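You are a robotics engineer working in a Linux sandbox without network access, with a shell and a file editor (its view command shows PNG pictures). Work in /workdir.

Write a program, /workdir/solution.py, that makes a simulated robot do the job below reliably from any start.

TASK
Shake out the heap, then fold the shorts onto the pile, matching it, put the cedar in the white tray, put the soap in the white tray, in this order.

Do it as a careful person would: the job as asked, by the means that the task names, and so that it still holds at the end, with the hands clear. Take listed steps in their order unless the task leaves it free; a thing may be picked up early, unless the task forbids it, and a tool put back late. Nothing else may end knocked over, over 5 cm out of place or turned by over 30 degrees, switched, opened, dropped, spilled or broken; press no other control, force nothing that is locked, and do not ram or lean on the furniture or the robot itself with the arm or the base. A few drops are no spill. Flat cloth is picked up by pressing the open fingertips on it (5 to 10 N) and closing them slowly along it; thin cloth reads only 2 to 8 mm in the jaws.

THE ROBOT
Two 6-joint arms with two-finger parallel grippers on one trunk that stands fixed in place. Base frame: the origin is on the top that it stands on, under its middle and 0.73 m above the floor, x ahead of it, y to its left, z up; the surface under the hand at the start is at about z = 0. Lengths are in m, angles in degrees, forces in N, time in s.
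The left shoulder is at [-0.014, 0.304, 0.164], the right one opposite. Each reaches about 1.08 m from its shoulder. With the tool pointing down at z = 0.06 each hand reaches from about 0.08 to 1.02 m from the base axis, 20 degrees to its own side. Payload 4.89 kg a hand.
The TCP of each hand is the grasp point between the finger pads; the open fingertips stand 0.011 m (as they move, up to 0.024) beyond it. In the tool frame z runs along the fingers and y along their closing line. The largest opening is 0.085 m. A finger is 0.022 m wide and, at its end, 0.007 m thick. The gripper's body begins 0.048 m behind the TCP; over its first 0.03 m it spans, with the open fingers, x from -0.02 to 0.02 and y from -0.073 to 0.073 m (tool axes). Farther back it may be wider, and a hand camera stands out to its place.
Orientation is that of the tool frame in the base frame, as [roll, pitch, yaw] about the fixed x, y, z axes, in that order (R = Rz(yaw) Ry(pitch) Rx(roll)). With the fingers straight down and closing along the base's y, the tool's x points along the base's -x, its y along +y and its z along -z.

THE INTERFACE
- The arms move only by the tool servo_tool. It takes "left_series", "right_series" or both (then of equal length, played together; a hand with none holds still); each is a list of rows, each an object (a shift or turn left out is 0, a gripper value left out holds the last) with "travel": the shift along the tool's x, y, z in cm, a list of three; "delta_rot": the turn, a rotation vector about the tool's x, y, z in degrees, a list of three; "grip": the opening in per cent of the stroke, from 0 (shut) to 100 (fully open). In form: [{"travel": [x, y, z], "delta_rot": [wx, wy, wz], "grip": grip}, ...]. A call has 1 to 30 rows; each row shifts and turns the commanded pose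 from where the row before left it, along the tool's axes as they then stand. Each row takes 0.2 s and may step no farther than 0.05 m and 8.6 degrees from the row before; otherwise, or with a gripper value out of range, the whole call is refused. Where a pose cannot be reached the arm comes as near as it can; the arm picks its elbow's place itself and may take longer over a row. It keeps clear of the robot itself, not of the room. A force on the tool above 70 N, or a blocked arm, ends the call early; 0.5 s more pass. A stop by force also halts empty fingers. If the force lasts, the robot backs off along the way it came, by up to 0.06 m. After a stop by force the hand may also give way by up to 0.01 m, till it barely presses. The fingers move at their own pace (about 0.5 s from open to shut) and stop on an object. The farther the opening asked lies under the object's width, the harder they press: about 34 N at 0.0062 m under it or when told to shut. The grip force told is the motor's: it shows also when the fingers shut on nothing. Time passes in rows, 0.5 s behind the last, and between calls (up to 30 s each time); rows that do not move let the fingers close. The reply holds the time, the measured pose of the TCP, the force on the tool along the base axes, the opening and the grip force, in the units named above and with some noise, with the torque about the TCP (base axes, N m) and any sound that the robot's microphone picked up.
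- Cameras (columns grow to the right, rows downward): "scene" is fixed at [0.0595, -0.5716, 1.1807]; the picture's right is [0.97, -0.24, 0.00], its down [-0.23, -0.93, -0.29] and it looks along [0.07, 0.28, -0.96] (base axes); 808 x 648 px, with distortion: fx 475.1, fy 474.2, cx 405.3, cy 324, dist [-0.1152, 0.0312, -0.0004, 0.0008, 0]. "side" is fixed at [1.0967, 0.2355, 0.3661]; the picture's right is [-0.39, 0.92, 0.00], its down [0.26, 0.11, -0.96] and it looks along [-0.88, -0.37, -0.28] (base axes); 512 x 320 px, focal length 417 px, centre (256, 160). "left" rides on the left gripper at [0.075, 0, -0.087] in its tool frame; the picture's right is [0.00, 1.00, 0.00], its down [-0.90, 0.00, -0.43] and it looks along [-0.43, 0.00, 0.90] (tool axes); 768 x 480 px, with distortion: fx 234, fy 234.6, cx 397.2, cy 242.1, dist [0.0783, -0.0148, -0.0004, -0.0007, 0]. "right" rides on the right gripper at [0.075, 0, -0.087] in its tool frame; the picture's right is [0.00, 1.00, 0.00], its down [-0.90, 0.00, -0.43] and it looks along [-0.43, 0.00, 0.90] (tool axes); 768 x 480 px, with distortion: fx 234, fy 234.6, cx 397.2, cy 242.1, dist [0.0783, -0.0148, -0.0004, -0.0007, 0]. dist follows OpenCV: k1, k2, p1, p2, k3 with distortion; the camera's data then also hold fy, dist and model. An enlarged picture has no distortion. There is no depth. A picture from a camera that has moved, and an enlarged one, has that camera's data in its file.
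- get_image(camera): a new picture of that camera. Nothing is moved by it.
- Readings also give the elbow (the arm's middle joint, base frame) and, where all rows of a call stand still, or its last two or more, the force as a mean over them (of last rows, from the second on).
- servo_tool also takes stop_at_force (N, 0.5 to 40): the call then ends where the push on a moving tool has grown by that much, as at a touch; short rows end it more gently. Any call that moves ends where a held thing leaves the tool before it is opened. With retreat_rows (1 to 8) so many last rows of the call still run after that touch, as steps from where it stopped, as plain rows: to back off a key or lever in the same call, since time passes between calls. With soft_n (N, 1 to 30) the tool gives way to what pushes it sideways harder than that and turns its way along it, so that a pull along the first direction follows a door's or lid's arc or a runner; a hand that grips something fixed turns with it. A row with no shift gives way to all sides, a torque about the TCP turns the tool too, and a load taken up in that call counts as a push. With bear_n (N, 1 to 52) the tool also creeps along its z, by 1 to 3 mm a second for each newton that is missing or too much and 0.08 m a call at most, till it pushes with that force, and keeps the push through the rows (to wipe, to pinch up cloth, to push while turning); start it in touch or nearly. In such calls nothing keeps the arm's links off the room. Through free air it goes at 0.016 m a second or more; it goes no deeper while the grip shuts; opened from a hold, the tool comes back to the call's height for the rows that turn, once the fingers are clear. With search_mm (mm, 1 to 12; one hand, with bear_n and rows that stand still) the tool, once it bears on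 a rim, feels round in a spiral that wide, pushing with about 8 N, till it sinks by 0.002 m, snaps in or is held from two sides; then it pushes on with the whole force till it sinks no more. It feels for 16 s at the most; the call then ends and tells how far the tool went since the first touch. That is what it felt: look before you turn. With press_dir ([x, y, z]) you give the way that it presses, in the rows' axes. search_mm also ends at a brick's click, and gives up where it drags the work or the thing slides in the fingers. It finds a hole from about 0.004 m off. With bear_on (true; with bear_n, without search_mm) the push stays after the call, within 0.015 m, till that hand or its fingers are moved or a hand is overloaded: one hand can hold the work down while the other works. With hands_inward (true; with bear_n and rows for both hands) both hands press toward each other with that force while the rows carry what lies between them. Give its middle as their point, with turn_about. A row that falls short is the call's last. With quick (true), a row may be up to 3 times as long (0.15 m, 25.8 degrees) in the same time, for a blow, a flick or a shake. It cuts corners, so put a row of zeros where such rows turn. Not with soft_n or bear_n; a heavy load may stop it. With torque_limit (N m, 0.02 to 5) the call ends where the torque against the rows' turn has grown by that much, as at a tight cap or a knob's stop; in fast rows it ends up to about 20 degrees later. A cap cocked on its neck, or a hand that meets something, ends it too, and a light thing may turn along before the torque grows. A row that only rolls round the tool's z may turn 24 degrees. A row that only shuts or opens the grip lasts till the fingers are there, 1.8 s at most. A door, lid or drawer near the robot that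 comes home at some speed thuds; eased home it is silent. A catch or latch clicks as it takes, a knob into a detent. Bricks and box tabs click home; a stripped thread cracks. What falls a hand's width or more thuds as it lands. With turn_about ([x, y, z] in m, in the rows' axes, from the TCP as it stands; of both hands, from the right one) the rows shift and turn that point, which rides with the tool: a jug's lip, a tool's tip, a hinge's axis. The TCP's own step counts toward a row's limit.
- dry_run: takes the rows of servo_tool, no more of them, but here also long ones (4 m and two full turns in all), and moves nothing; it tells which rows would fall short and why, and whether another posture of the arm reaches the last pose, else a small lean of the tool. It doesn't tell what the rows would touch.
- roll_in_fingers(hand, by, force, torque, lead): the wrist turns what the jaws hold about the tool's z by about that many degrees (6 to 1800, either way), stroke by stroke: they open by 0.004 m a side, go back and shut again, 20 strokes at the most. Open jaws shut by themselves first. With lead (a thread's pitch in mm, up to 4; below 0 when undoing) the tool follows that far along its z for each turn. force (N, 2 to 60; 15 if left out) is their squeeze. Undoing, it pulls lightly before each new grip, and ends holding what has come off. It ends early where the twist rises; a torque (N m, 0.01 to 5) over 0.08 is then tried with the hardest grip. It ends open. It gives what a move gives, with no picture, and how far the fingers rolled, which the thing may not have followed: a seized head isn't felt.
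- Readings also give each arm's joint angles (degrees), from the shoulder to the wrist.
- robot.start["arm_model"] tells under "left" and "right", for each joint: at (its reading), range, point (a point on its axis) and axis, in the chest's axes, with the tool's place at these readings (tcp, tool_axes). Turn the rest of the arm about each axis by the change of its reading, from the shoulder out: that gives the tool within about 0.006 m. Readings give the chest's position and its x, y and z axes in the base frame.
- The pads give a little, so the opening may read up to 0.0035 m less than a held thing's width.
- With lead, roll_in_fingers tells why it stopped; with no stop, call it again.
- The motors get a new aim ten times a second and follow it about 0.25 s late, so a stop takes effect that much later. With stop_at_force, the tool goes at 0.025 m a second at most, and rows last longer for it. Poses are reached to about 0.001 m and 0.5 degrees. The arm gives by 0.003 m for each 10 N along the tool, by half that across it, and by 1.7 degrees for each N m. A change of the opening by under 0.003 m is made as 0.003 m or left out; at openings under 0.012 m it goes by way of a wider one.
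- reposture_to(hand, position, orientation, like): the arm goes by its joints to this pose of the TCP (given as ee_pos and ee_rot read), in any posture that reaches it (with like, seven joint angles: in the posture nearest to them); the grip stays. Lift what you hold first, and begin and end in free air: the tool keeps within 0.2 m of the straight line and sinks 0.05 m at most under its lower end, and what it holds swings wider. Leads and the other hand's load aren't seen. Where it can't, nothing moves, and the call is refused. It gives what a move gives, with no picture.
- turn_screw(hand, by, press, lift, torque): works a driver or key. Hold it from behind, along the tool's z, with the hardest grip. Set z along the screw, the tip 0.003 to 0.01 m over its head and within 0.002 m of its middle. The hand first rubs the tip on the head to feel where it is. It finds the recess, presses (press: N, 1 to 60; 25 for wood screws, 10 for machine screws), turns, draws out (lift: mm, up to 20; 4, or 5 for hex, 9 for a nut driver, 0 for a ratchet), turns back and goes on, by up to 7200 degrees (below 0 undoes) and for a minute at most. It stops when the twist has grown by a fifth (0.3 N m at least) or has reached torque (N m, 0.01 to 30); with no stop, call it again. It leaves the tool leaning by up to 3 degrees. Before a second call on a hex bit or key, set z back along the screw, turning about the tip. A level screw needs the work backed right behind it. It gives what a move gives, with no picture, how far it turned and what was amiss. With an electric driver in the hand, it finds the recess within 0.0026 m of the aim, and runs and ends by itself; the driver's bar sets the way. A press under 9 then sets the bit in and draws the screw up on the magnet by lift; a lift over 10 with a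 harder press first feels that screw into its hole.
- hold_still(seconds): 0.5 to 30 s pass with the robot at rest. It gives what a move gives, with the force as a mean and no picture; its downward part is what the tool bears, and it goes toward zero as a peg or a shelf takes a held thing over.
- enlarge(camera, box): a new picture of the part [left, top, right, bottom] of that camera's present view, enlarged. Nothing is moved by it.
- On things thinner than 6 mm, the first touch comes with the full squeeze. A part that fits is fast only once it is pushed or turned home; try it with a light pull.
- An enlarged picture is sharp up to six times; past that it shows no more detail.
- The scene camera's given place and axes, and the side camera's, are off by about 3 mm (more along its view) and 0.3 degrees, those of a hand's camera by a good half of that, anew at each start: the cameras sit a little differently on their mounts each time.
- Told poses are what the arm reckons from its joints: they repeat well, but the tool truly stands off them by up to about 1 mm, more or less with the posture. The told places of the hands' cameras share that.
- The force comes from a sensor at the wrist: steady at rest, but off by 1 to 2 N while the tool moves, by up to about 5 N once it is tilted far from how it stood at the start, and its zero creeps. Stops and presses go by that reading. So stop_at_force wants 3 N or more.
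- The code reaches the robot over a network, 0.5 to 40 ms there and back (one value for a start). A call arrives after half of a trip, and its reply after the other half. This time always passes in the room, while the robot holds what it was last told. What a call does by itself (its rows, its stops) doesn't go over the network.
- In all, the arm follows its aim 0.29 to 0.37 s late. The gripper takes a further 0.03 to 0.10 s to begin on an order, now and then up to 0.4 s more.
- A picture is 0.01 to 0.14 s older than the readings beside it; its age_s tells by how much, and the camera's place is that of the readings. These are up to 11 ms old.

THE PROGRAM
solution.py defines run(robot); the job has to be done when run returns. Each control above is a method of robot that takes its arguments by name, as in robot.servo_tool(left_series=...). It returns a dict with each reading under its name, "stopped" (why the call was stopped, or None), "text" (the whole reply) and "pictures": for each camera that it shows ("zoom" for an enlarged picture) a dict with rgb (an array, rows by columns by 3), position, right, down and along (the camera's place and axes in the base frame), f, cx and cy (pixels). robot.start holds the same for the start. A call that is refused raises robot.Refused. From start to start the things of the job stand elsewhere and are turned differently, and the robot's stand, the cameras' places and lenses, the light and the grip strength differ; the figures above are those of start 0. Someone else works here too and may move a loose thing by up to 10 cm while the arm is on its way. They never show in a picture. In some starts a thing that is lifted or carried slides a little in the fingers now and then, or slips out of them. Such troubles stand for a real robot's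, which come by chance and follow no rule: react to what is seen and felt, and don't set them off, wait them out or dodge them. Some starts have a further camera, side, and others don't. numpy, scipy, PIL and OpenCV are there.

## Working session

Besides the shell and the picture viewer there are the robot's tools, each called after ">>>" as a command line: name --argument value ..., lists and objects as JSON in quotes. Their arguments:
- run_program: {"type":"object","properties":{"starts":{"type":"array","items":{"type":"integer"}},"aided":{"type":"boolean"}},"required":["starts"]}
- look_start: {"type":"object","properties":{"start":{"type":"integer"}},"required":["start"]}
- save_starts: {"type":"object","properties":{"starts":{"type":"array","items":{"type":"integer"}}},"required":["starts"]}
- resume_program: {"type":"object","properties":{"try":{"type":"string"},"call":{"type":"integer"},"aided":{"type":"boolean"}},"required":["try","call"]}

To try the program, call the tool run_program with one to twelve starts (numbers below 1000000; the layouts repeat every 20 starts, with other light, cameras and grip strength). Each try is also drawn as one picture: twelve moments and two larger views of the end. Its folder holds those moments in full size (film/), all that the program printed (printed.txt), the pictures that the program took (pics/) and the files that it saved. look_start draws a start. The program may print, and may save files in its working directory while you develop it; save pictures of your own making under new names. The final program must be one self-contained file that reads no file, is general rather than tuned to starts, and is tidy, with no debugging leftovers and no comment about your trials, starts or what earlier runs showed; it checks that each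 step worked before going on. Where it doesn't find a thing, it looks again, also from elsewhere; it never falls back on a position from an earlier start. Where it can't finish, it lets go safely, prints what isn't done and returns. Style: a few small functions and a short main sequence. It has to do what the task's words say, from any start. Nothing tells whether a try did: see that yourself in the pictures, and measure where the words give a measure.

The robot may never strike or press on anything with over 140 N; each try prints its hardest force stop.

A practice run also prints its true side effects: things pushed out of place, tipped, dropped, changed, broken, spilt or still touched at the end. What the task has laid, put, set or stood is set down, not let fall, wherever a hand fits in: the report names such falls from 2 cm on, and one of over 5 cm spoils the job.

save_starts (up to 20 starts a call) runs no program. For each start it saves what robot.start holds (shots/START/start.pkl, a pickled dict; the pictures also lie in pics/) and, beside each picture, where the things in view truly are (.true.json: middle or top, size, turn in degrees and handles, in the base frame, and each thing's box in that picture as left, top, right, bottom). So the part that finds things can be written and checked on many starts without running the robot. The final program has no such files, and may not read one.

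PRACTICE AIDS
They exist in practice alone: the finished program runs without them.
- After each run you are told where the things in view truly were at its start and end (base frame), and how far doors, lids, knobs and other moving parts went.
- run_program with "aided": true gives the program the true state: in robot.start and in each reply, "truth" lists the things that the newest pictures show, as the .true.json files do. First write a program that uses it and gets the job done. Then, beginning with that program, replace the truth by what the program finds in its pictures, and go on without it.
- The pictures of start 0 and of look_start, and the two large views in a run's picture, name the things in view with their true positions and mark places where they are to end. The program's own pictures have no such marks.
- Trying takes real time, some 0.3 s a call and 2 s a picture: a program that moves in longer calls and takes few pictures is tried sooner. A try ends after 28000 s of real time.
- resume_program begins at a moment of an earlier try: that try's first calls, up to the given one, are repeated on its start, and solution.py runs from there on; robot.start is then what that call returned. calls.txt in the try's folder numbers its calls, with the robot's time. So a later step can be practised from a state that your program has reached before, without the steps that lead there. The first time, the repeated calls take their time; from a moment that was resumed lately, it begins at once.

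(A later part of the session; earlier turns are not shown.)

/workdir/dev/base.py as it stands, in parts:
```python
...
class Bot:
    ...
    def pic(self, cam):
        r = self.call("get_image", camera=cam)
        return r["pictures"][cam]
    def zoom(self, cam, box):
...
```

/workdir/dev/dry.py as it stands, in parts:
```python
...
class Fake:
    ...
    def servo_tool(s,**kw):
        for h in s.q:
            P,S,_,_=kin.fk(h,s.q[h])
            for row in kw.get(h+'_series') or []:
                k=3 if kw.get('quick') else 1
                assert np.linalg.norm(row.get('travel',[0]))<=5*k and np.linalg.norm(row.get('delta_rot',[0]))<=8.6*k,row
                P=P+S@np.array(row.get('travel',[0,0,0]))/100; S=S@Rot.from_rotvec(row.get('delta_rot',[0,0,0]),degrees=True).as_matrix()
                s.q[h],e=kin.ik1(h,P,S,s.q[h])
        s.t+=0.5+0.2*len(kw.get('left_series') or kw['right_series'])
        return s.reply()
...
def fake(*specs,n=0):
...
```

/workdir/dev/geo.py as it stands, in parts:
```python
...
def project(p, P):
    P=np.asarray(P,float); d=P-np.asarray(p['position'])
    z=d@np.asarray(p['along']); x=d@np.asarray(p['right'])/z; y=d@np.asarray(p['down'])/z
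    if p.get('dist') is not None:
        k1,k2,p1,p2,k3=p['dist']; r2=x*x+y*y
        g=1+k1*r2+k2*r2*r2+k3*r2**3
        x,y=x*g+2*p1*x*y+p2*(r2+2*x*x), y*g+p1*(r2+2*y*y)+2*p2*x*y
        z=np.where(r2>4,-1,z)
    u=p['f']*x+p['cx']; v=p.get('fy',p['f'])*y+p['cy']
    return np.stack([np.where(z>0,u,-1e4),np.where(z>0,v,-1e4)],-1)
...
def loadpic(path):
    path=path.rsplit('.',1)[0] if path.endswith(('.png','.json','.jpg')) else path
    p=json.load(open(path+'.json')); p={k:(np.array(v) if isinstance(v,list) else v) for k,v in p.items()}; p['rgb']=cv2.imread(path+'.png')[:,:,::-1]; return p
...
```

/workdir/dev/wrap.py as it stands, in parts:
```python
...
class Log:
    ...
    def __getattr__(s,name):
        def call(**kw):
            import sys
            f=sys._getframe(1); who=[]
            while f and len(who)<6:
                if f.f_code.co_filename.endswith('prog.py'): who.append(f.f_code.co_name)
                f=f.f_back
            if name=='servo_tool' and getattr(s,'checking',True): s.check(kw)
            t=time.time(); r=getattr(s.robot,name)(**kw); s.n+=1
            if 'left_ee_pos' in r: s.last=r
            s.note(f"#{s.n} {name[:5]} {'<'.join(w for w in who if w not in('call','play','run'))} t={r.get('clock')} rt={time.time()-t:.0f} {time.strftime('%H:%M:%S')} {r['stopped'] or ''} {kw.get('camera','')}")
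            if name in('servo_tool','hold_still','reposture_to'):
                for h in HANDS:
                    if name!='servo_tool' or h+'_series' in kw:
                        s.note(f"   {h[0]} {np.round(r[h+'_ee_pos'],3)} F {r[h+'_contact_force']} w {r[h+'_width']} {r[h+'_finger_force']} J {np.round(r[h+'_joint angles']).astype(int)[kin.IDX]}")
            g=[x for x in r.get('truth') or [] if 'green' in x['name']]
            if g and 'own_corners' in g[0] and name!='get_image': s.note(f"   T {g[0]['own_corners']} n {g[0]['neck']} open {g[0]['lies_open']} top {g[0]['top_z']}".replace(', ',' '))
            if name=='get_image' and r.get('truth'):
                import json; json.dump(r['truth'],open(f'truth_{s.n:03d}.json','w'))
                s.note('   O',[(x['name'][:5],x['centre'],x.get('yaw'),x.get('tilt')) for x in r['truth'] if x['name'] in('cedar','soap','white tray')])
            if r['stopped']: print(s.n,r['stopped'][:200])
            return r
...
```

```bash
cd /workdir/dev; cp prog.py prog_old.py; cat > prog.py <<'E'
"""Shake out the shorts, fold them onto the pile, then put the cedar and the soap in the tray."""
import cv2
import numpy as np
from scipy.spatial.transform import Rotation

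HANDS = ("left", "right")
DOWN = Rotation.from_euler("xyz", [180, 0, 180], degrees=True)
RIGHT_BASE = np.array([0.06, -0.42])
LANE = -0.40  # y of the middle of the free table, where both hands can work
REST = {"left": (0.45, 0.22, 0.30, -45, 0, 0), "right": (0.58, LANE, 0.33, 0, -30, 0)}
PINCH_Z = 0.026  # TCP height at which half-open fingertips are just over flat cloth

# Half of the flat shorts: x from the waist toward the hems, y out from the centre seam.
HALF = np.array([(0, 0), (0, 0.187), (0.04, 0.187), (0.13, 0.229), (0.22, 0.255), (0.45, 0.303),
                 (0.465, 0.045), (0.31, 0.017), (0.288, 0)])
FLAT = np.r_[HALF, HALF[::-1] * [1, -1]]
# A folded pair about its middle: x from the waistband toward the cross fold, y to the left.
FOLDED = np.array([(-0.133, -0.156), (0.133, -0.156), (0.136, 0.117), (-0.061, 0.130), (-0.061, 0.054),
                   (-0.091, 0.036), (-0.133, 0.036)])


class Trouble(Exception):
    """A step did not work."""


# ---------------------------------------------------------------- moving
# A pose is (x, y, z, yaw, tilt, roll). With all angles 0 the fingers point down and close
# along y; tilt swings their tips toward the heading yaw, roll swings them to its left.

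def rotation(pose):
    return Rotation.from_euler("ZYX", [pose[3], -pose[4], pose[5]], degrees=True) * DOWN


def unit(degrees):
    return np.array([np.cos(np.radians(degrees)), np.sin(np.radians(degrees))])


def heading(vector):
    return np.degrees(np.arctan2(vector[1], vector[0]))


def turned(points, degrees):
    return np.asarray(points) @ [unit(degrees), unit(degrees + 90)]


def raised(pose, by):
    return np.add(pose, [0, 0, by, 0, 0, 0])


class Arms:
    def __init__(self, robot):
        self.robot, self.now = robot, robot.start

    def pose(self, hand):
        turn = Rotation.from_euler("xyz", self.now[hand + "_ee_rot"], degrees=True) * DOWN.inv()
        return np.r_[self.now[hand + "_ee_pos"], turn.as_euler("ZYX", degrees=True) * [1, -1, 1]]

    def width(self, hand):
        return self.now[hand + "_width"]

    def picture(self, hand):
        return self.robot.get_image(camera=hand)["pictures"][hand]

    def play(self, rows, **options):
        try:
            self.now = self.robot.servo_tool(**{hand + "_series": r for hand, r in rows.items()}, **options)
        except self.robot.Refused as refusal:
            raise Trouble(refusal)
        if self.now["stopped"] and "stop_at_force" not in options:
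            raise Trouble(self.now["stopped"])

    def move(self, step=0.045, grip=None, **ways):
        """Take each named hand through its list of poses, the hands keeping in step."""
        ways = {hand: np.array([self.pose(hand), *way], float) for hand, way in ways.items()}
        rows = {hand: [] for hand in ways}
        for legs in zip(*[zip(way, way[1:]) for way in ways.values()]):
            count = 1 + int(max(max(np.linalg.norm((b - a)[:3]) / step,
                                    np.linalg.norm((b - a)[3:]) / 7.5) for a, b in legs))
            for hand, (a, b) in zip(ways, legs):
                poses = np.linspace(a, b, count + 1)
                rows[hand] += [{"travel": list(100 * rotation(p).inv().apply((q - p)[:3])),
                                "delta_rot": list((rotation(p).inv() * rotation(q)).as_rotvec(degrees=True))}
                               for p, q in zip(poses, poses[1:])]
        for hand in ways if grip is not None else ():
            rows[hand][0]["grip"] = grip
        for first in range(0, max(map(len, rows.values())), 30):
            self.play({hand: r[first:first + 30] for hand, r in rows.items()})
        for hand, way in ways.items():
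            if np.linalg.norm((self.pose(hand) - way[-1])[:3]) > 0.02:
                raise Trouble(f"the {hand} hand did not get there")

    def carry(self, step=0.04, **ways):
        self.move(step, **ways)
        self.check_hold(ways)

    def check_hold(self, hands):
        for hand in hands:
            if self.width(hand) < 0.0012:
                raise Trouble(f"the {hand} hand holds nothing")

    def touch_down(self, hand, depth):
        """Lower a hand that points down until it meets something; gives the height it got to."""
        self.play({hand: [{"travel": [0, 0, 10 * depth]}] * 10}, stop_at_force=4)
        return self.pose(hand)[2]

    def grip(self, hands, opening):
        self.play({hand: [{"grip": opening}] for hand in hands})

    def pinch(self, hands, opening=65):
        """Press the open fingertips on the cloth and close them along it."""
        rows = [{"grip": opening * part} for part in (1, 1, 1, 2 / 3, 1 / 3, 0)]
        self.play({hand: rows for hand in hands}, bear_n=7)
        self.check_hold(hands)

    def shake(self, hands, stroke, times):
        along = {hand: 100 * rotation(self.pose(hand)).inv().apply([0, 0, stroke]) for hand in hands}
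        self.play({hand: [{"travel": list(along[hand] * s)} for s in (1, 0, -1, 0) * times]
                   for hand in hands}, quick=True)
        self.check_hold(hands)

    def let_go(self, hands, opening=45):
        self.grip(hands, opening)
        self.move(**{hand: [raised(self.pose(hand), 0.07)] for hand in hands})


# ---------------------------------------------------------------- seeing
# A map is a picture redrawn as the level plane at some height: rows run along x, columns along y.

CELL = 0.001
ORIGIN = np.array([0.0, -0.86])
GRID = (ORIGIN + CELL * np.moveaxis(np.mgrid[:660, :1360], 0, -1)).astype(np.float32)


def cells(points):
    return np.int32(np.round((points - ORIGIN) / CELL))


def as_map(picture, z, blur=1.4):
    rays = np.dstack([GRID, np.full(GRID.shape[:2], z)]) - picture["position"]
    depth = np.maximum(rays @ picture["along"], 1e-6)
    x, y = rays @ picture["right"] / depth, rays @ picture["down"] / depth
    k1, k2, p1, p2, k3 = picture["dist"]
    r2 = x * x + y * y
    gain = 1 + r2 * (k1 + r2 * (k2 + r2 * k3))
    u = picture["f"] * (x * gain + 2 * p1 * x * y + p2 * (r2 + 2 * x * x)) + picture["cx"]
    v = picture["fy"] * (y * gain + p1 * (r2 + 2 * y * y) + 2 * p2 * x * y) + picture["cy"]
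    image = cv2.remap(np.float32(picture["rgb"]), np.float32(np.where(r2 < 4, u, -9)), np.float32(v), cv2.INTER_LINEAR)
    return cv2.GaussianBlur(image, (0, 0), blur)


def disc(radius):
    return cv2.getStructuringElement(cv2.MORPH_ELLIPSE, (2 * round(radius / CELL) + 1,) * 2)


def cloth_mask(picture, z=0.006):
    """The largest green patch of the map, with the pale sheen along its rims."""
    r, g, b = cv2.split(as_map(picture, z))
    green = cv2.morphologyEx(np.uint8((g - r > 0.04 * g + 2) & (g - b > 0.025 * g + 2)), cv2.MORPH_OPEN, disc(0.004))
    pale = (g - r > -0.04 * g) & (g - b > -0.02 * g) & (g > 60)
    mask = cv2.morphologyEx(green | cv2.dilate(green, disc(0.012)) & pale, cv2.MORPH_CLOSE, disc(0.004))
    outline = max(cv2.findContours(mask, cv2.RETR_EXTERNAL, cv2.CHAIN_APPROX_NONE)[0], key=cv2.contourArea, default=None)
    if outline is None or cv2.contourArea(outline) * CELL ** 2 < 0.002:
        raise Trouble("the shorts are not in view")
    return cv2.drawContours(np.zeros_like(mask), [outline], 0, 1, cv2.FILLED)


def look_at_table(arms):
    arms.move(grip=100, **{hand: [REST[hand]] for hand in HANDS})
    return arms.picture("right")


def look_at_pile(arms, y=0.13):
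    arms.move(left=[(0.36, y, 0.34, 0, -12, 0)], grip=100)
    return arms.picture("left")


def table_edge(picture):
    """The x of the table's front edge: the sharpest darkening across the free table."""
    band = abs(GRID[0, :, 1] - LANE) < 0.28
    profile = np.median(as_map(picture, 0)[:, band, 1], axis=1)
    drop = np.where(abs(GRID[4:, 0, 0] - 0.56) < 0.06, profile[:-4] - profile[4:], 0)
    return GRID[drop.argmax() + 2, 0, 0]


def tip_of(cloth, direction):
    """A spot just inside the cloth's farthest point in that direction, and that point."""
    points = GRID[cv2.morphologyEx(cloth, cv2.MORPH_OPEN, disc(0.004)) > 0]
    tip = points[np.argmax(points @ unit(direction))]
    return points[np.linalg.norm(points - tip, axis=1) < 0.035].mean(0), tip


def waist_corners(cloth, edge):
    """Where to pinch the two waist corners, if the waistband lies straight along the far side."""
    left, right = tip_of(cloth, 40)[1], tip_of(cloth, -40)[1]
    length, yaw = np.linalg.norm(left - right), heading(left - right) - 90
    beyond = ((GRID[cloth > 0] - right) @ unit(yaw)).max()
    filled = cloth[tuple(cells(np.linspace(right, left, 30)[2:-2] - 0.025 * unit(yaw)).T)].all()
    print('waist', left, right, length, beyond, filled)
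    if 0.32 < length < 0.41 and abs(yaw) < 25 and beyond < 0.025 and filled and 0.40 < left[0] < edge + 0.02:
        return left - turned((0.022, 0.014), yaw), right - turned((0.022, -0.014), yaw)


def misfit(cloth, outline, edge):
    """The thickness of the largest piece by which the cloth on the table differs from an outline."""
    model = cv2.fillPoly(np.zeros_like(cloth), [cells(outline)[:, ::-1].copy()], 1)
    return 2 * CELL * cv2.distanceTransform((cloth ^ model) & (GRID[..., 0] < edge - 0.02), cv2.DIST_L2, 3).max()


def lies_as(shape, cloth, yaw, edge):
    """The waist end and the heading of the centre seam, if the shorts lie FLAT or as a HALF about that way."""
    stations, share = np.arange(0.06, 0.25, 0.02), 0.5 if shape is FLAT else 0
    for _ in range(3):
        u, v = turned(GRID[cloth > 0], -yaw).T
        start = np.percentile(u, 0.5)
        slices = [v[abs(u - start - station) < CELL] for station in stations]
        if min(map(len, slices)) == 0:
            return None
        slope, offset = np.polyfit(stations, [s.min() + share * np.ptp(s) for s in slices], 1)
        waist, yaw = turned((start, offset), yaw), yaw + heading((1, slope))
    print('lies', share, waist.round(3), round(yaw, 1), round(misfit(cloth, waist + turned(shape, yaw), edge), 3), np.round([np.ptp(s) for s in slices], 3)[::3])
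    if misfit(cloth, waist + turned(shape, yaw), edge) < 0.035:
        return waist, yaw


def pile_pose(picture):
    """The middle and heading of the top of the pile: where its outline best follows the picture's edges."""
    slopes = np.gradient(as_map(picture, 0.034), axis=(0, 1))
    corner, rows, columns = np.array([0.17, -0.05]), 200, 360
    fits = []
    for yaw in range(-20, 21):
        score, outline = np.zeros((rows, columns), np.float32), corner + turned(FOLDED, yaw)
        for a, b in zip(outline, np.roll(outline, 1, axis=0)):
            nx, ny = np.float32(unit(heading(b - a) + 90))
            sharpness = np.sqrt(cv2.transform(abs(nx * slopes[0] + ny * slopes[1]), np.ones((1, 3))))
            for row, column in cells(np.linspace(a, b, 2 + int(np.linalg.norm(b - a) / 0.008))):
                score += sharpness[row:row + rows, column:column + columns]
        fits.append((score.max() / np.median(score), yaw, np.unravel_index(score.argmax(), score.shape)))
    contrast, yaw, cell = max(fits)
    print('pile', (corner + CELL * np.array(cell)).round(3), yaw, round(contrast, 2))
    if contrast > 1.8:
        return corner + CELL * np.array(cell), yaw


THINGS = {  # the tone in which it stands out; its width and length; the heights of its foot and top
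    "cedar": (lambda r, g, b: 255 * (r - g) / np.maximum(r - b, 90), (0.030, 0.036), (0.012, 0.032)),
    "soap": (lambda r, g, b: 2 * (b - g) + 170, (0.034, 0.044), (0.012, 0.028)),
    "tray": (lambda r, g, b: np.minimum(b - r, 2 * (b - g)) + 200, (0.068, 0.120), (0.016, 0.026)),
}


def footprint(picture, name):
    """The middle of a thing and the heading of its sides nearest to x, or None if it is not in view.

    Maps at its foot and its top overlap in its footprint, which keeps its size over many thresholds.
    """
    tone_of, size, heights = THINGS[name]
    tone = np.min([tone_of(*cv2.split(as_map(picture, z))) for z in heights], axis=0)
    fits = []
    for level in range(60, 255, 2):
        mask = cv2.morphologyEx(np.uint8(tone > level), cv2.MORPH_OPEN, disc(0.001))
        for outline in cv2.findContours(mask, cv2.RETR_LIST, cv2.CHAIN_APPROX_SIMPLE)[0]:
            (column, row), sides, angle = cv2.minAreaRect(outline)
            x, y = ORIGIN + CELL * np.array([row, column])
            if (x < 0.57 and y < 0.42 and np.allclose(np.sort(sides) * CELL, size, rtol=0.05, atol=0.008)
                    and -cv2.contourArea(outline, oriented=True) > 0.6 * np.prod(sides)):
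                fits.append([x, y, (45 - angle) % 90 - 45])
    fits = np.reshape(fits, (-1, 3))
    same = max((fits[np.linalg.norm(fits[:, :2] - fit[:2], axis=1) < 0.008] for fit in fits), key=len, default=[])
    print(name, len(same), len(fits) - len(same), np.median(same, 0).round(3) if len(same) else '')
    if len(same) >= 4:
        return np.median(same[:, :2], axis=0), np.median(same[:, 2])


# ---------------------------------------------------------------- shaking out

def grab_heap(arms, cloth):
    """Take the middle of the heap with the right hand."""
    depth = cv2.distanceTransform(cloth, cv2.DIST_L2, 3) * (np.linalg.norm(GRID - RIGHT_BASE, axis=-1) > 0.2)
    spot = GRID[np.unravel_index(depth.argmax(), depth.shape)]
    tilt = np.interp(np.linalg.norm(spot - RIGHT_BASE), [0.2, 0.45], [-35, 0])
    pose = (*spot, 0.08, heading(spot - RIGHT_BASE), tilt, 0)
    arms.move(right=[raised(pose, 0.07), pose], grip=100)
    arms.grip(["right"], 0)
    if arms.width("right") < 0.002:
        arms.grip(["right"], 80)
        arms.pinch(["right"], 80)


def pinch_at(arms, **spots):
    """Pinch flat cloth at a spot for each named hand, the fingers closing along x."""
    poses = {hand: (*spot, PINCH_Z, -90, 10 if hand == "left" else -15, 0) for hand, spot in spots.items()}
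    arms.move(grip=65, **{hand: [raised(pose, 0.07), pose] for hand, pose in poses.items()})
    arms.pinch(list(spots))


def shake_in_right_hand(arms):
    arms.carry(right=[raised(arms.pose("right"), 0.1), (0.45, -0.30, 0.35, -70, -35, 0),
                      (0.40, -0.20, 0.68, -90, -70, 0)])
    arms.shake(["right"], 0.07, 2)
    arms.carry(right=[(0.40, -0.52, 0.42, -90, -45, 0)])


def lay_trailing(arms):
    """Put the hanging cloth down drawn out along the table, with its lowest tip to the left."""
    arms.move(right=[(0.40, -0.70, 0.07, -90, -25, 0)])
    arms.let_go(["right"])


def catch_other_hem(arms):
    """Draw the hanging cloth out along the table; if it is as long as from hem to hem, pinch its tip."""
    arms.carry(left=[(0.40, -0.22, 0.22, -80, 15, 0)], right=[(0.40, -0.85, 0.22, -90, -35, 0)])
    spot, tip = tip_of(cloth_mask(arms.picture("left")), 90)
    print('tip', spot, tip, np.linalg.norm(np.r_[tip, 0] - arms.pose("right")[:3]))
    if np.linalg.norm(np.r_[tip, 0] - arms.pose("right")[:3]) > 0.57:
        pinch_at(arms, left=spot)
        return True


def spread(arms, span, end, edge):
    """Shake what both hands hold, hang it over the table's front edge and draw it back flat to x = end."""
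    def carry(step, *stations):
        arms.carry(step, left=[(x, LANE + span / 2, z, tilt / 3 - 90, tilt, 0) for x, z, tilt, _ in stations],
                   right=[(x, LANE - span / 2, z, -90, tilt, 0) for x, z, _, tilt in stations])

    carry(0.045, (0.48, 0.50, 45, 0))
    arms.shake(HANDS, 0.06, 3)
    carry(0.04, (edge + 0.07, 0.49, 50, 15), (edge + 0.06, 0.25, 30, -10), (edge + 0.03, 0.06, 15, -15))
    carry(0.03, (edge - 0.02, 0.04, 10, -15), (end, 0.035, 10, -35))
    arms.let_go(HANDS)
    arms.move(left=[(0.30, 0.0, 0.22, -70, 10, 0)], right=[(0.40, -0.66, 0.22, -60, -25, 0)])


# ---------------------------------------------------------------- folding

def halve(arms, waist, yaw, edge):
    """Lift the flat shorts by the centre seam, so that the halves hang together, and draw them onto the table."""
    near, far = [(*waist + along * unit(yaw), PINCH_Z, yaw, -33, 0) for along in (0.036, 0.268)]
    arms.move(grip=65, left=[(0.27, -0.15, 0.14, 0, -33, 0), raised(near, 0.04), near],
              right=[(0.55, -0.42, 0.14, 0, -33, 0), raised(far, 0.04) + [0.02, 0, 0, 0, 0, 0], far])
    arms.pinch(HANDS)
    out = edge + 0.045
    arms.carry(0.035,
               left=[(0.29, -0.38, 0.10, -5, -30, 0), (0.36, -0.31, 0.19, -30, -12, 0), (0.43, -0.27, 0.32, -55, 20, 0),
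                     (0.48, -0.25, 0.52, -75, 50, 0)],
               right=[(0.515, -0.41, 0.07, 0, -40, 0), (0.54, -0.43, 0.13, -25, -40, 0), (0.53, -0.44, 0.22, -55, -30, 0),
                      (0.48, -0.426, 0.372, -90, -30, 0)])
    arms.carry(0.035, left=[(out, -0.27, 0.52, -75, 55, 0), (out, -0.27, 0.2, -75, 35, 0)],
               right=[(out, -0.446, 0.372, -90, -30, 0), (out, -0.446, 0.052, -90, -30, 0)])
    left, right = [], []
    for part in np.linspace(0, 1, 7)[1:]:
        cos, sin = unit(90 * min(1, 1.3 * part))
        x, y = out - 0.285 * part, -0.446 + 0.041 * part
        right.append((x, y, 0.035, -90 + 28 * sin, -25, 0))
        left.append((x - 0.11 * sin, y + 0.183 + 0.02 * part, 0.043 + 0.13 * cos, -75, 35 - 8 * part, 0))
    arms.carry(0.028, left=left, right=right)
    arms.grip(HANDS, 45)
    arms.move(left=[(0.22, -0.15, 0.13, -75, 27, 0)], right=[(0.37, -0.45, 0.11, -62, -25, 0)])


def fold_onto_pile(arms, waist, yaw, pile, pile_yaw):
    """Lift the halved shorts by the line of the cross fold and lay them on the pile, legs underneath."""
    right, left = waist + turned([(0.263, 0.03), (0.270, 0.23)], yaw)
    span, line = np.linalg.norm(left - right) - 0.002, heading(left - right)
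    arms.move(grip=75, left=[(0.53, -0.15, 0.15, line, -15, 0), *[(*left, z, line, -15, 0) for z in (0.08, 0.032)]],
              right=[(*right, z, line, 0, 0) for z in (0.15, 0.08, 0.032)])
    arms.pinch(HANDS, 75)

    def carry(step, *stations):
        arms.carry(step, right=[(x, y, z, line, max(0, tilt / 2), roll) for x, y, z, line, tilt, roll in stations],
                   left=[(*(x, y) + span * unit(line), z, line, tilt, roll) for x, y, z, line, tilt, roll in stations])

    def over_pile(along, z, tilt, roll):
        return *pile + turned((along, -0.127), pile_yaw), z, pile_yaw + line - yaw, tilt, roll

    lean = np.interp(pile[1], [0.08, 0.19], [5, 30])
    carry(0.04, (0.345, -0.39, 0.2, 30, -15, 0), (0.37, -0.33, 0.32, 45, -15, 0), (0.36, -0.2, 0.33, 75, 5, 10),
          over_pile(-0.01, 0.33, lean, 30))
    carry(0.025, over_pile(-0.123, 0.31, lean, 45))
    arms.robot.hold_still(seconds=0.6)
    carry(0.025, over_pile(-0.053, 0.22, lean, 40), over_pile(0.042, 0.145, 5, 35), over_pile(0.127, 0.078, 5, 30))
    arms.grip(HANDS, 45)
    arms.move(0.03, **{hand: [arms.pose(hand) + [0.035, 0, 0.06, 0, 0, 0]] for hand in HANDS})
    arms.move(left=[REST["left"]], right=[(0.46, -0.25, 0.25, 45, -10, 0)])


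def matches_pile(arms, pile, pile_yaw):
    cloth = cloth_mask(look_at_pile(arms, pile[1]), 0.055)
    points = turned(GRID[cloth > 0] - pile, -pile_yaw)
    print('laid', np.percentile(points, [0.1, 99.9], axis=0).T.round(3), misfit(cloth, pile + turned(FOLDED, pile_yaw), 1))
    return True


def find_pile(arms):
    for y in (0.13, 0.05, 0.22):
        if pose := pile_pose(look_at_pile(arms, y)):
            return pose
    raise Trouble("the pile is not in view")


def put_down(arms):
    """After a mishap: bring any cloth that is still held onto the free table, and clear both hands."""
    for hand in sorted(HANDS, key=lambda hand: 0.0012 < arms.width(hand) < 0.03):
        x, y, z = arms.pose(hand)[:3]
        last_to_hold = [0.0012 < arms.width(h) < 0.03 for h in HANDS] == [h == hand for h in HANDS]
        if last_to_hold and (z > 0.06 or x > 0.5):
            arms.move(**{hand: [(0.46, max(y, -0.5), 0.42, -75, 30 if hand == "left" else -25, 0),
                                (0.36, -0.35, 0.3, -75, 25 if hand == "left" else -25, 0),
                                (0.36, -0.42, 0.07, -75, 15 if hand == "left" else -25, 0)]})
        arms.grip([hand], 45)
        x, y, z, *angles = arms.pose(hand)
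        arms.move(**{hand: [(x + 0.03 * (x < 0.4), y, max(z, 0.13), *angles), REST[hand]]})


def fold_shorts(arms):
    """Look at how the shorts lie and take them one stage further, until they lie folded on the pile."""
    edge, tip_side = None, None
    for _ in range(24):
        try:
            picture = look_at_table(arms)
            edge = edge or table_edge(picture)
            cloth = cloth_mask(picture)
            if half := lies_as(HALF, cloth, -63, edge):
                pile = find_pile(arms)
                fold_onto_pile(arms, *half, *pile)
                if matches_pile(arms, *pile):
                    return
                tip_side = None
            elif (flat := lies_as(FLAT, cloth, 0, edge)) and abs(flat[1]) < 15 and 0.14 < flat[0][0] < 0.22:
                halve(arms, *flat, edge)
            elif tip_side == 0 and (corners := waist_corners(cloth, edge)):
                pinch_at(arms, left=corners[0], right=corners[1])
                spread(arms, np.linalg.norm(corners[0] - corners[1]) - 0.003, 0.202, edge)
            elif tip_side is None or GRID[cloth > 0, 1].max() > -0.06:
                grab_heap(arms, cloth_mask(picture, 0.06))
                shake_in_right_hand(arms)
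                lay_trailing(arms)
                tip_side = 90
            else:
                pinch_at(arms, right=tip_of(cloth & (GRID[..., 0] < edge - 0.02), tip_side)[0])
                shake_in_right_hand(arms)
                if catch_other_hem(arms):
                    spread(arms, 0.56, 0.115, edge)
                    tip_side = 0
                else:
                    lay_trailing(arms)
                    tip_side = 90
        except Trouble as trouble:
            print('TROUBLE', trouble)
            put_down(arms)
    raise Trouble("they would not come to lie neatly")


# ---------------------------------------------------------------- cedar and soap

def find(arms, *names):
    """The footprints of the named things, looking from further places until all have been seen."""
    found = dict.fromkeys(names)
    for x, y, z in (0.52, 0.12, 0.24), (0.53, 0.0, 0.14), (0.53, 0.23, 0.14), (0.42, -0.08, 0.24), (0.42, 0.28, 0.24):
        arms.move(left=[(x, y, z, 0, -15, 0)], grip=100)
        picture = arms.picture("left")
        found = {name: found[name] or footprint(picture, name) for name in names}
        if all(found.values()):
            return found.values()
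    raise Trouble("not in view: " + ", ".join(name for name in names if not found[name]))


def pick(arms, name, spot, yaw, twist):
    """Grip a small thing low down with the left hand, after a last look from just above it."""
    opening = (THINGS[name][1][1] + 0.014) / 0.00085
    for _ in range(3):
        arms.move(left=[(*spot, 0.095, yaw, 0, 0)], grip=opening)
        aim, (spot, yaw) = spot, footprint(arms.picture("left"), name) or (spot, yaw)
        if np.linalg.norm(spot - aim) < 0.01:
            break
    arms.move(left=[(*spot, 0.075, yaw + twist, 0, 0)])
    if arms.touch_down("left", 0.062) > 0.046:
        raise Trouble(f"the fingers did not get round the {name}")
    arms.move(left=[raised(arms.pose("left"), 0.011)])
    arms.grip(["left"], 0)
    if arms.width("left") < 0.012:
        raise Trouble(f"the fingers missed the {name}")


def put_in_tray(arms, name, side):
    """Set a thing down in the tray's left (side 1) or right (side -1) half, and look that it is there."""
    for attempt in range(7):
        (spot, yaw), (tray, tray_yaw) = find(arms, name, "tray")
        if all(abs(turned(spot - tray, -tray_yaw)) < [0.02, 0.045]):
            return
        try:
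            pick(arms, name, spot, yaw, -90 if attempt % 3 == 2 else 0)
            over = raised(arms.pose("left"), 0.036)
            arms.carry(left=[over, (*tray + turned((0, 0.024 * side), tray_yaw), over[2], tray_yaw, 0, 0)])
            arms.touch_down("left", 0.05)
        except Trouble as trouble:
            print('TROUBLE', trouble)
        arms.let_go(["left"], min(100, (arms.width("left") + 0.008) / 0.00085))
    raise Trouble("it would not stay in the tray")


def run(robot):
    arms = Arms(robot)
    steps = [("shaking out the shorts and folding them onto the pile", fold_shorts),
             ("putting the cedar in the tray", lambda arms: put_in_tray(arms, "cedar", 1)),
             ("putting the soap in the tray", lambda arms: put_in_tray(arms, "soap", -1))]
    for number, (_, step) in enumerate(steps):
        try:
            step(arms)
        except Trouble as trouble:
            print(f"Stopped ({trouble}). Not done:", "; ".join(name for name, _ in steps[number:]))
            return
E
cat > t11.py <<'E'
from dry import fake
import prog, numpy as np
from prog import *
import geo
for f,sh,y in(('012_start0/pics/082_right',FLAT,0),('020_start0/pics/057_right',FLAT,0),('020_start2/pics/071_right',FLAT,0),('020_start3/pics/071_right',FLAT,0),('017_start0/pics/101_right',HALF,-63),('020_start3/pics/057_right',FLAT,0),('020_start3/pics/002_right',FLAT,0),('020_start3/pics/071_right',HALF,-63)):
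    print(f,lies_as(sh,cloth_mask(geo.loadpic('/workdir/runs/'+f)),y,0.565))
for pile,py,wx in(((0.263,0.082),8,0.15),((0.269,0.187),-5,0.18),((0.263,0.175),7,0.165),((0.27,0.11),-9,0.165)):
    print('PILE',pile)
    a=Arms(fake(n=0)); look_at_table(a)
    a.move(right=[(0.3,-0.3,0.08,26,-25,0)]); shake_in_right_hand(a); lay_trailing(a); look_at_table(a)
    pinch_at(a,right=(0.4,-0.4)); shake_in_right_hand(a); a.carry(left=[(0.40, -0.22, 0.22, -80, 15, 0)], right=[(0.40, -0.85, 0.22, -90, -35, 0)]); lay_trailing(a); look_at_table(a)
    print('halve'); halve(a,np.array([wx,-0.395]),0,0.565); look_at_table(a); look_at_pile(a)
    print('fold'); fold_onto_pile(a,np.array([0.196,-0.188]),-63.7,np.array(pile),py); look_at_pile(a,pile[1])
    print('find')
    for x, y, z in (0.52, 0.12, 0.24), (0.53, 0.0, 0.14), (0.53, 0.23, 0.14), (0.42, -0.08, 0.24), (0.42, 0.28, 0.24):
        a.move(left=[(x, y, z, 0, -15, 0)], grip=100)
E
python3 t11.py
```

```text
lies 0.5 [ 0.169 -0.395] -0.3 0.016 [0.397 0.452 0.493 0.523]
012_start0/pics/082_right (array([ 0.16919633, -0.39509015]), np.float64(-0.3472429953840177))
lies 0.5 [ 0.156 -0.395] 1.4 0.011 [0.397 0.446 0.485 0.513]
020_start0/pics/057_right (array([ 0.15581743, -0.39510208]), np.float64(1.4313417882711938))
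lies 0.5 [ 0.157 -0.39 ] 0.3 0.013 [0.388 0.442 0.486 0.516]
020_start2/pics/071_right (array([ 0.15747481, -0.39004604]), np.float64(0.30389643538594985))
lies 0.5 [ 0.162 -0.395] -0.5 0.011 [0.398 0.452 0.492 0.52 ]
020_start3/pics/071_right (array([ 0.16192001, -0.39480025]), np.float64(-0.47692662128166063))
lies 0 [ 0.196 -0.188] -63.7 0.036 [0.211 0.239 0.258 0.277]
017_start0/pics/101_right None
lies 0.5 [ 0.159 -0.414] 0.4 0.098 [0.584 0.545 0.526 0.49 ]
020_start3/pics/057_right None
020_start3/pics/002_right None
lies 0 [ 0.51  -0.101] -162.3 0.246 [0.171 0.261 0.35  0.337]
020_start3/pics/071_right None
PILE (0.263, 0.082)
halve
WARN 23 {'between': (0.024, 'cam', 'sh', 16)}
WARN 24 {'between': (0.024, 'cam', 'sh', 1)}
fold
WARN 36 {'right wall': (0.019, 5)}
find
PILE (0.269, 0.187)
halve
fold
WARN 36 {'right wall': (0.019, 5)}
find
PILE (0.263, 0.175)
halve
fold
WARN 36 {'right wall': (0.019, 5)}
find
PILE (0.27, 0.11)
halve
fold
WARN 36 {'right wall': (0.019, 5)}
find
```

```bash
cd /workdir/dev; sed -i 's/edge) < 0.035:/edge) < 0.045:/; s/(0.345, -0.39, 0.2, 30, -15, 0), (0.37, -0.33, 0.32, 45, -15, 0)/(0.365, -0.39, 0.2, 30, -15, 0), (0.38, -0.33, 0.32, 45, -15, 0)/; s/- 0.003, 0.202, edge)/- 0.003, 0.208, edge)/; s/0.14 < flat\[0\]\[0\]/0.15 < flat[0][0]/' prog.py; python3 t11.py | grep WARN
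python3 - <<'E'
s=open('/workdir/dev/wrap.py').read()
s=s.replace("open {g[0]['lies_open']} top","open {g[0]['lies_open']} C {g[0]['corners'] if g[0]['centre'][1]>-0.1 else ''} top")
open('/workdir/dev/wrap.py','w').write(s)
E
```

```text
WARN 23 {'between': (0.024, 'cam', 'sh', 16)}
WARN 24 {'between': (0.024, 'cam', 'sh', 1)}
```

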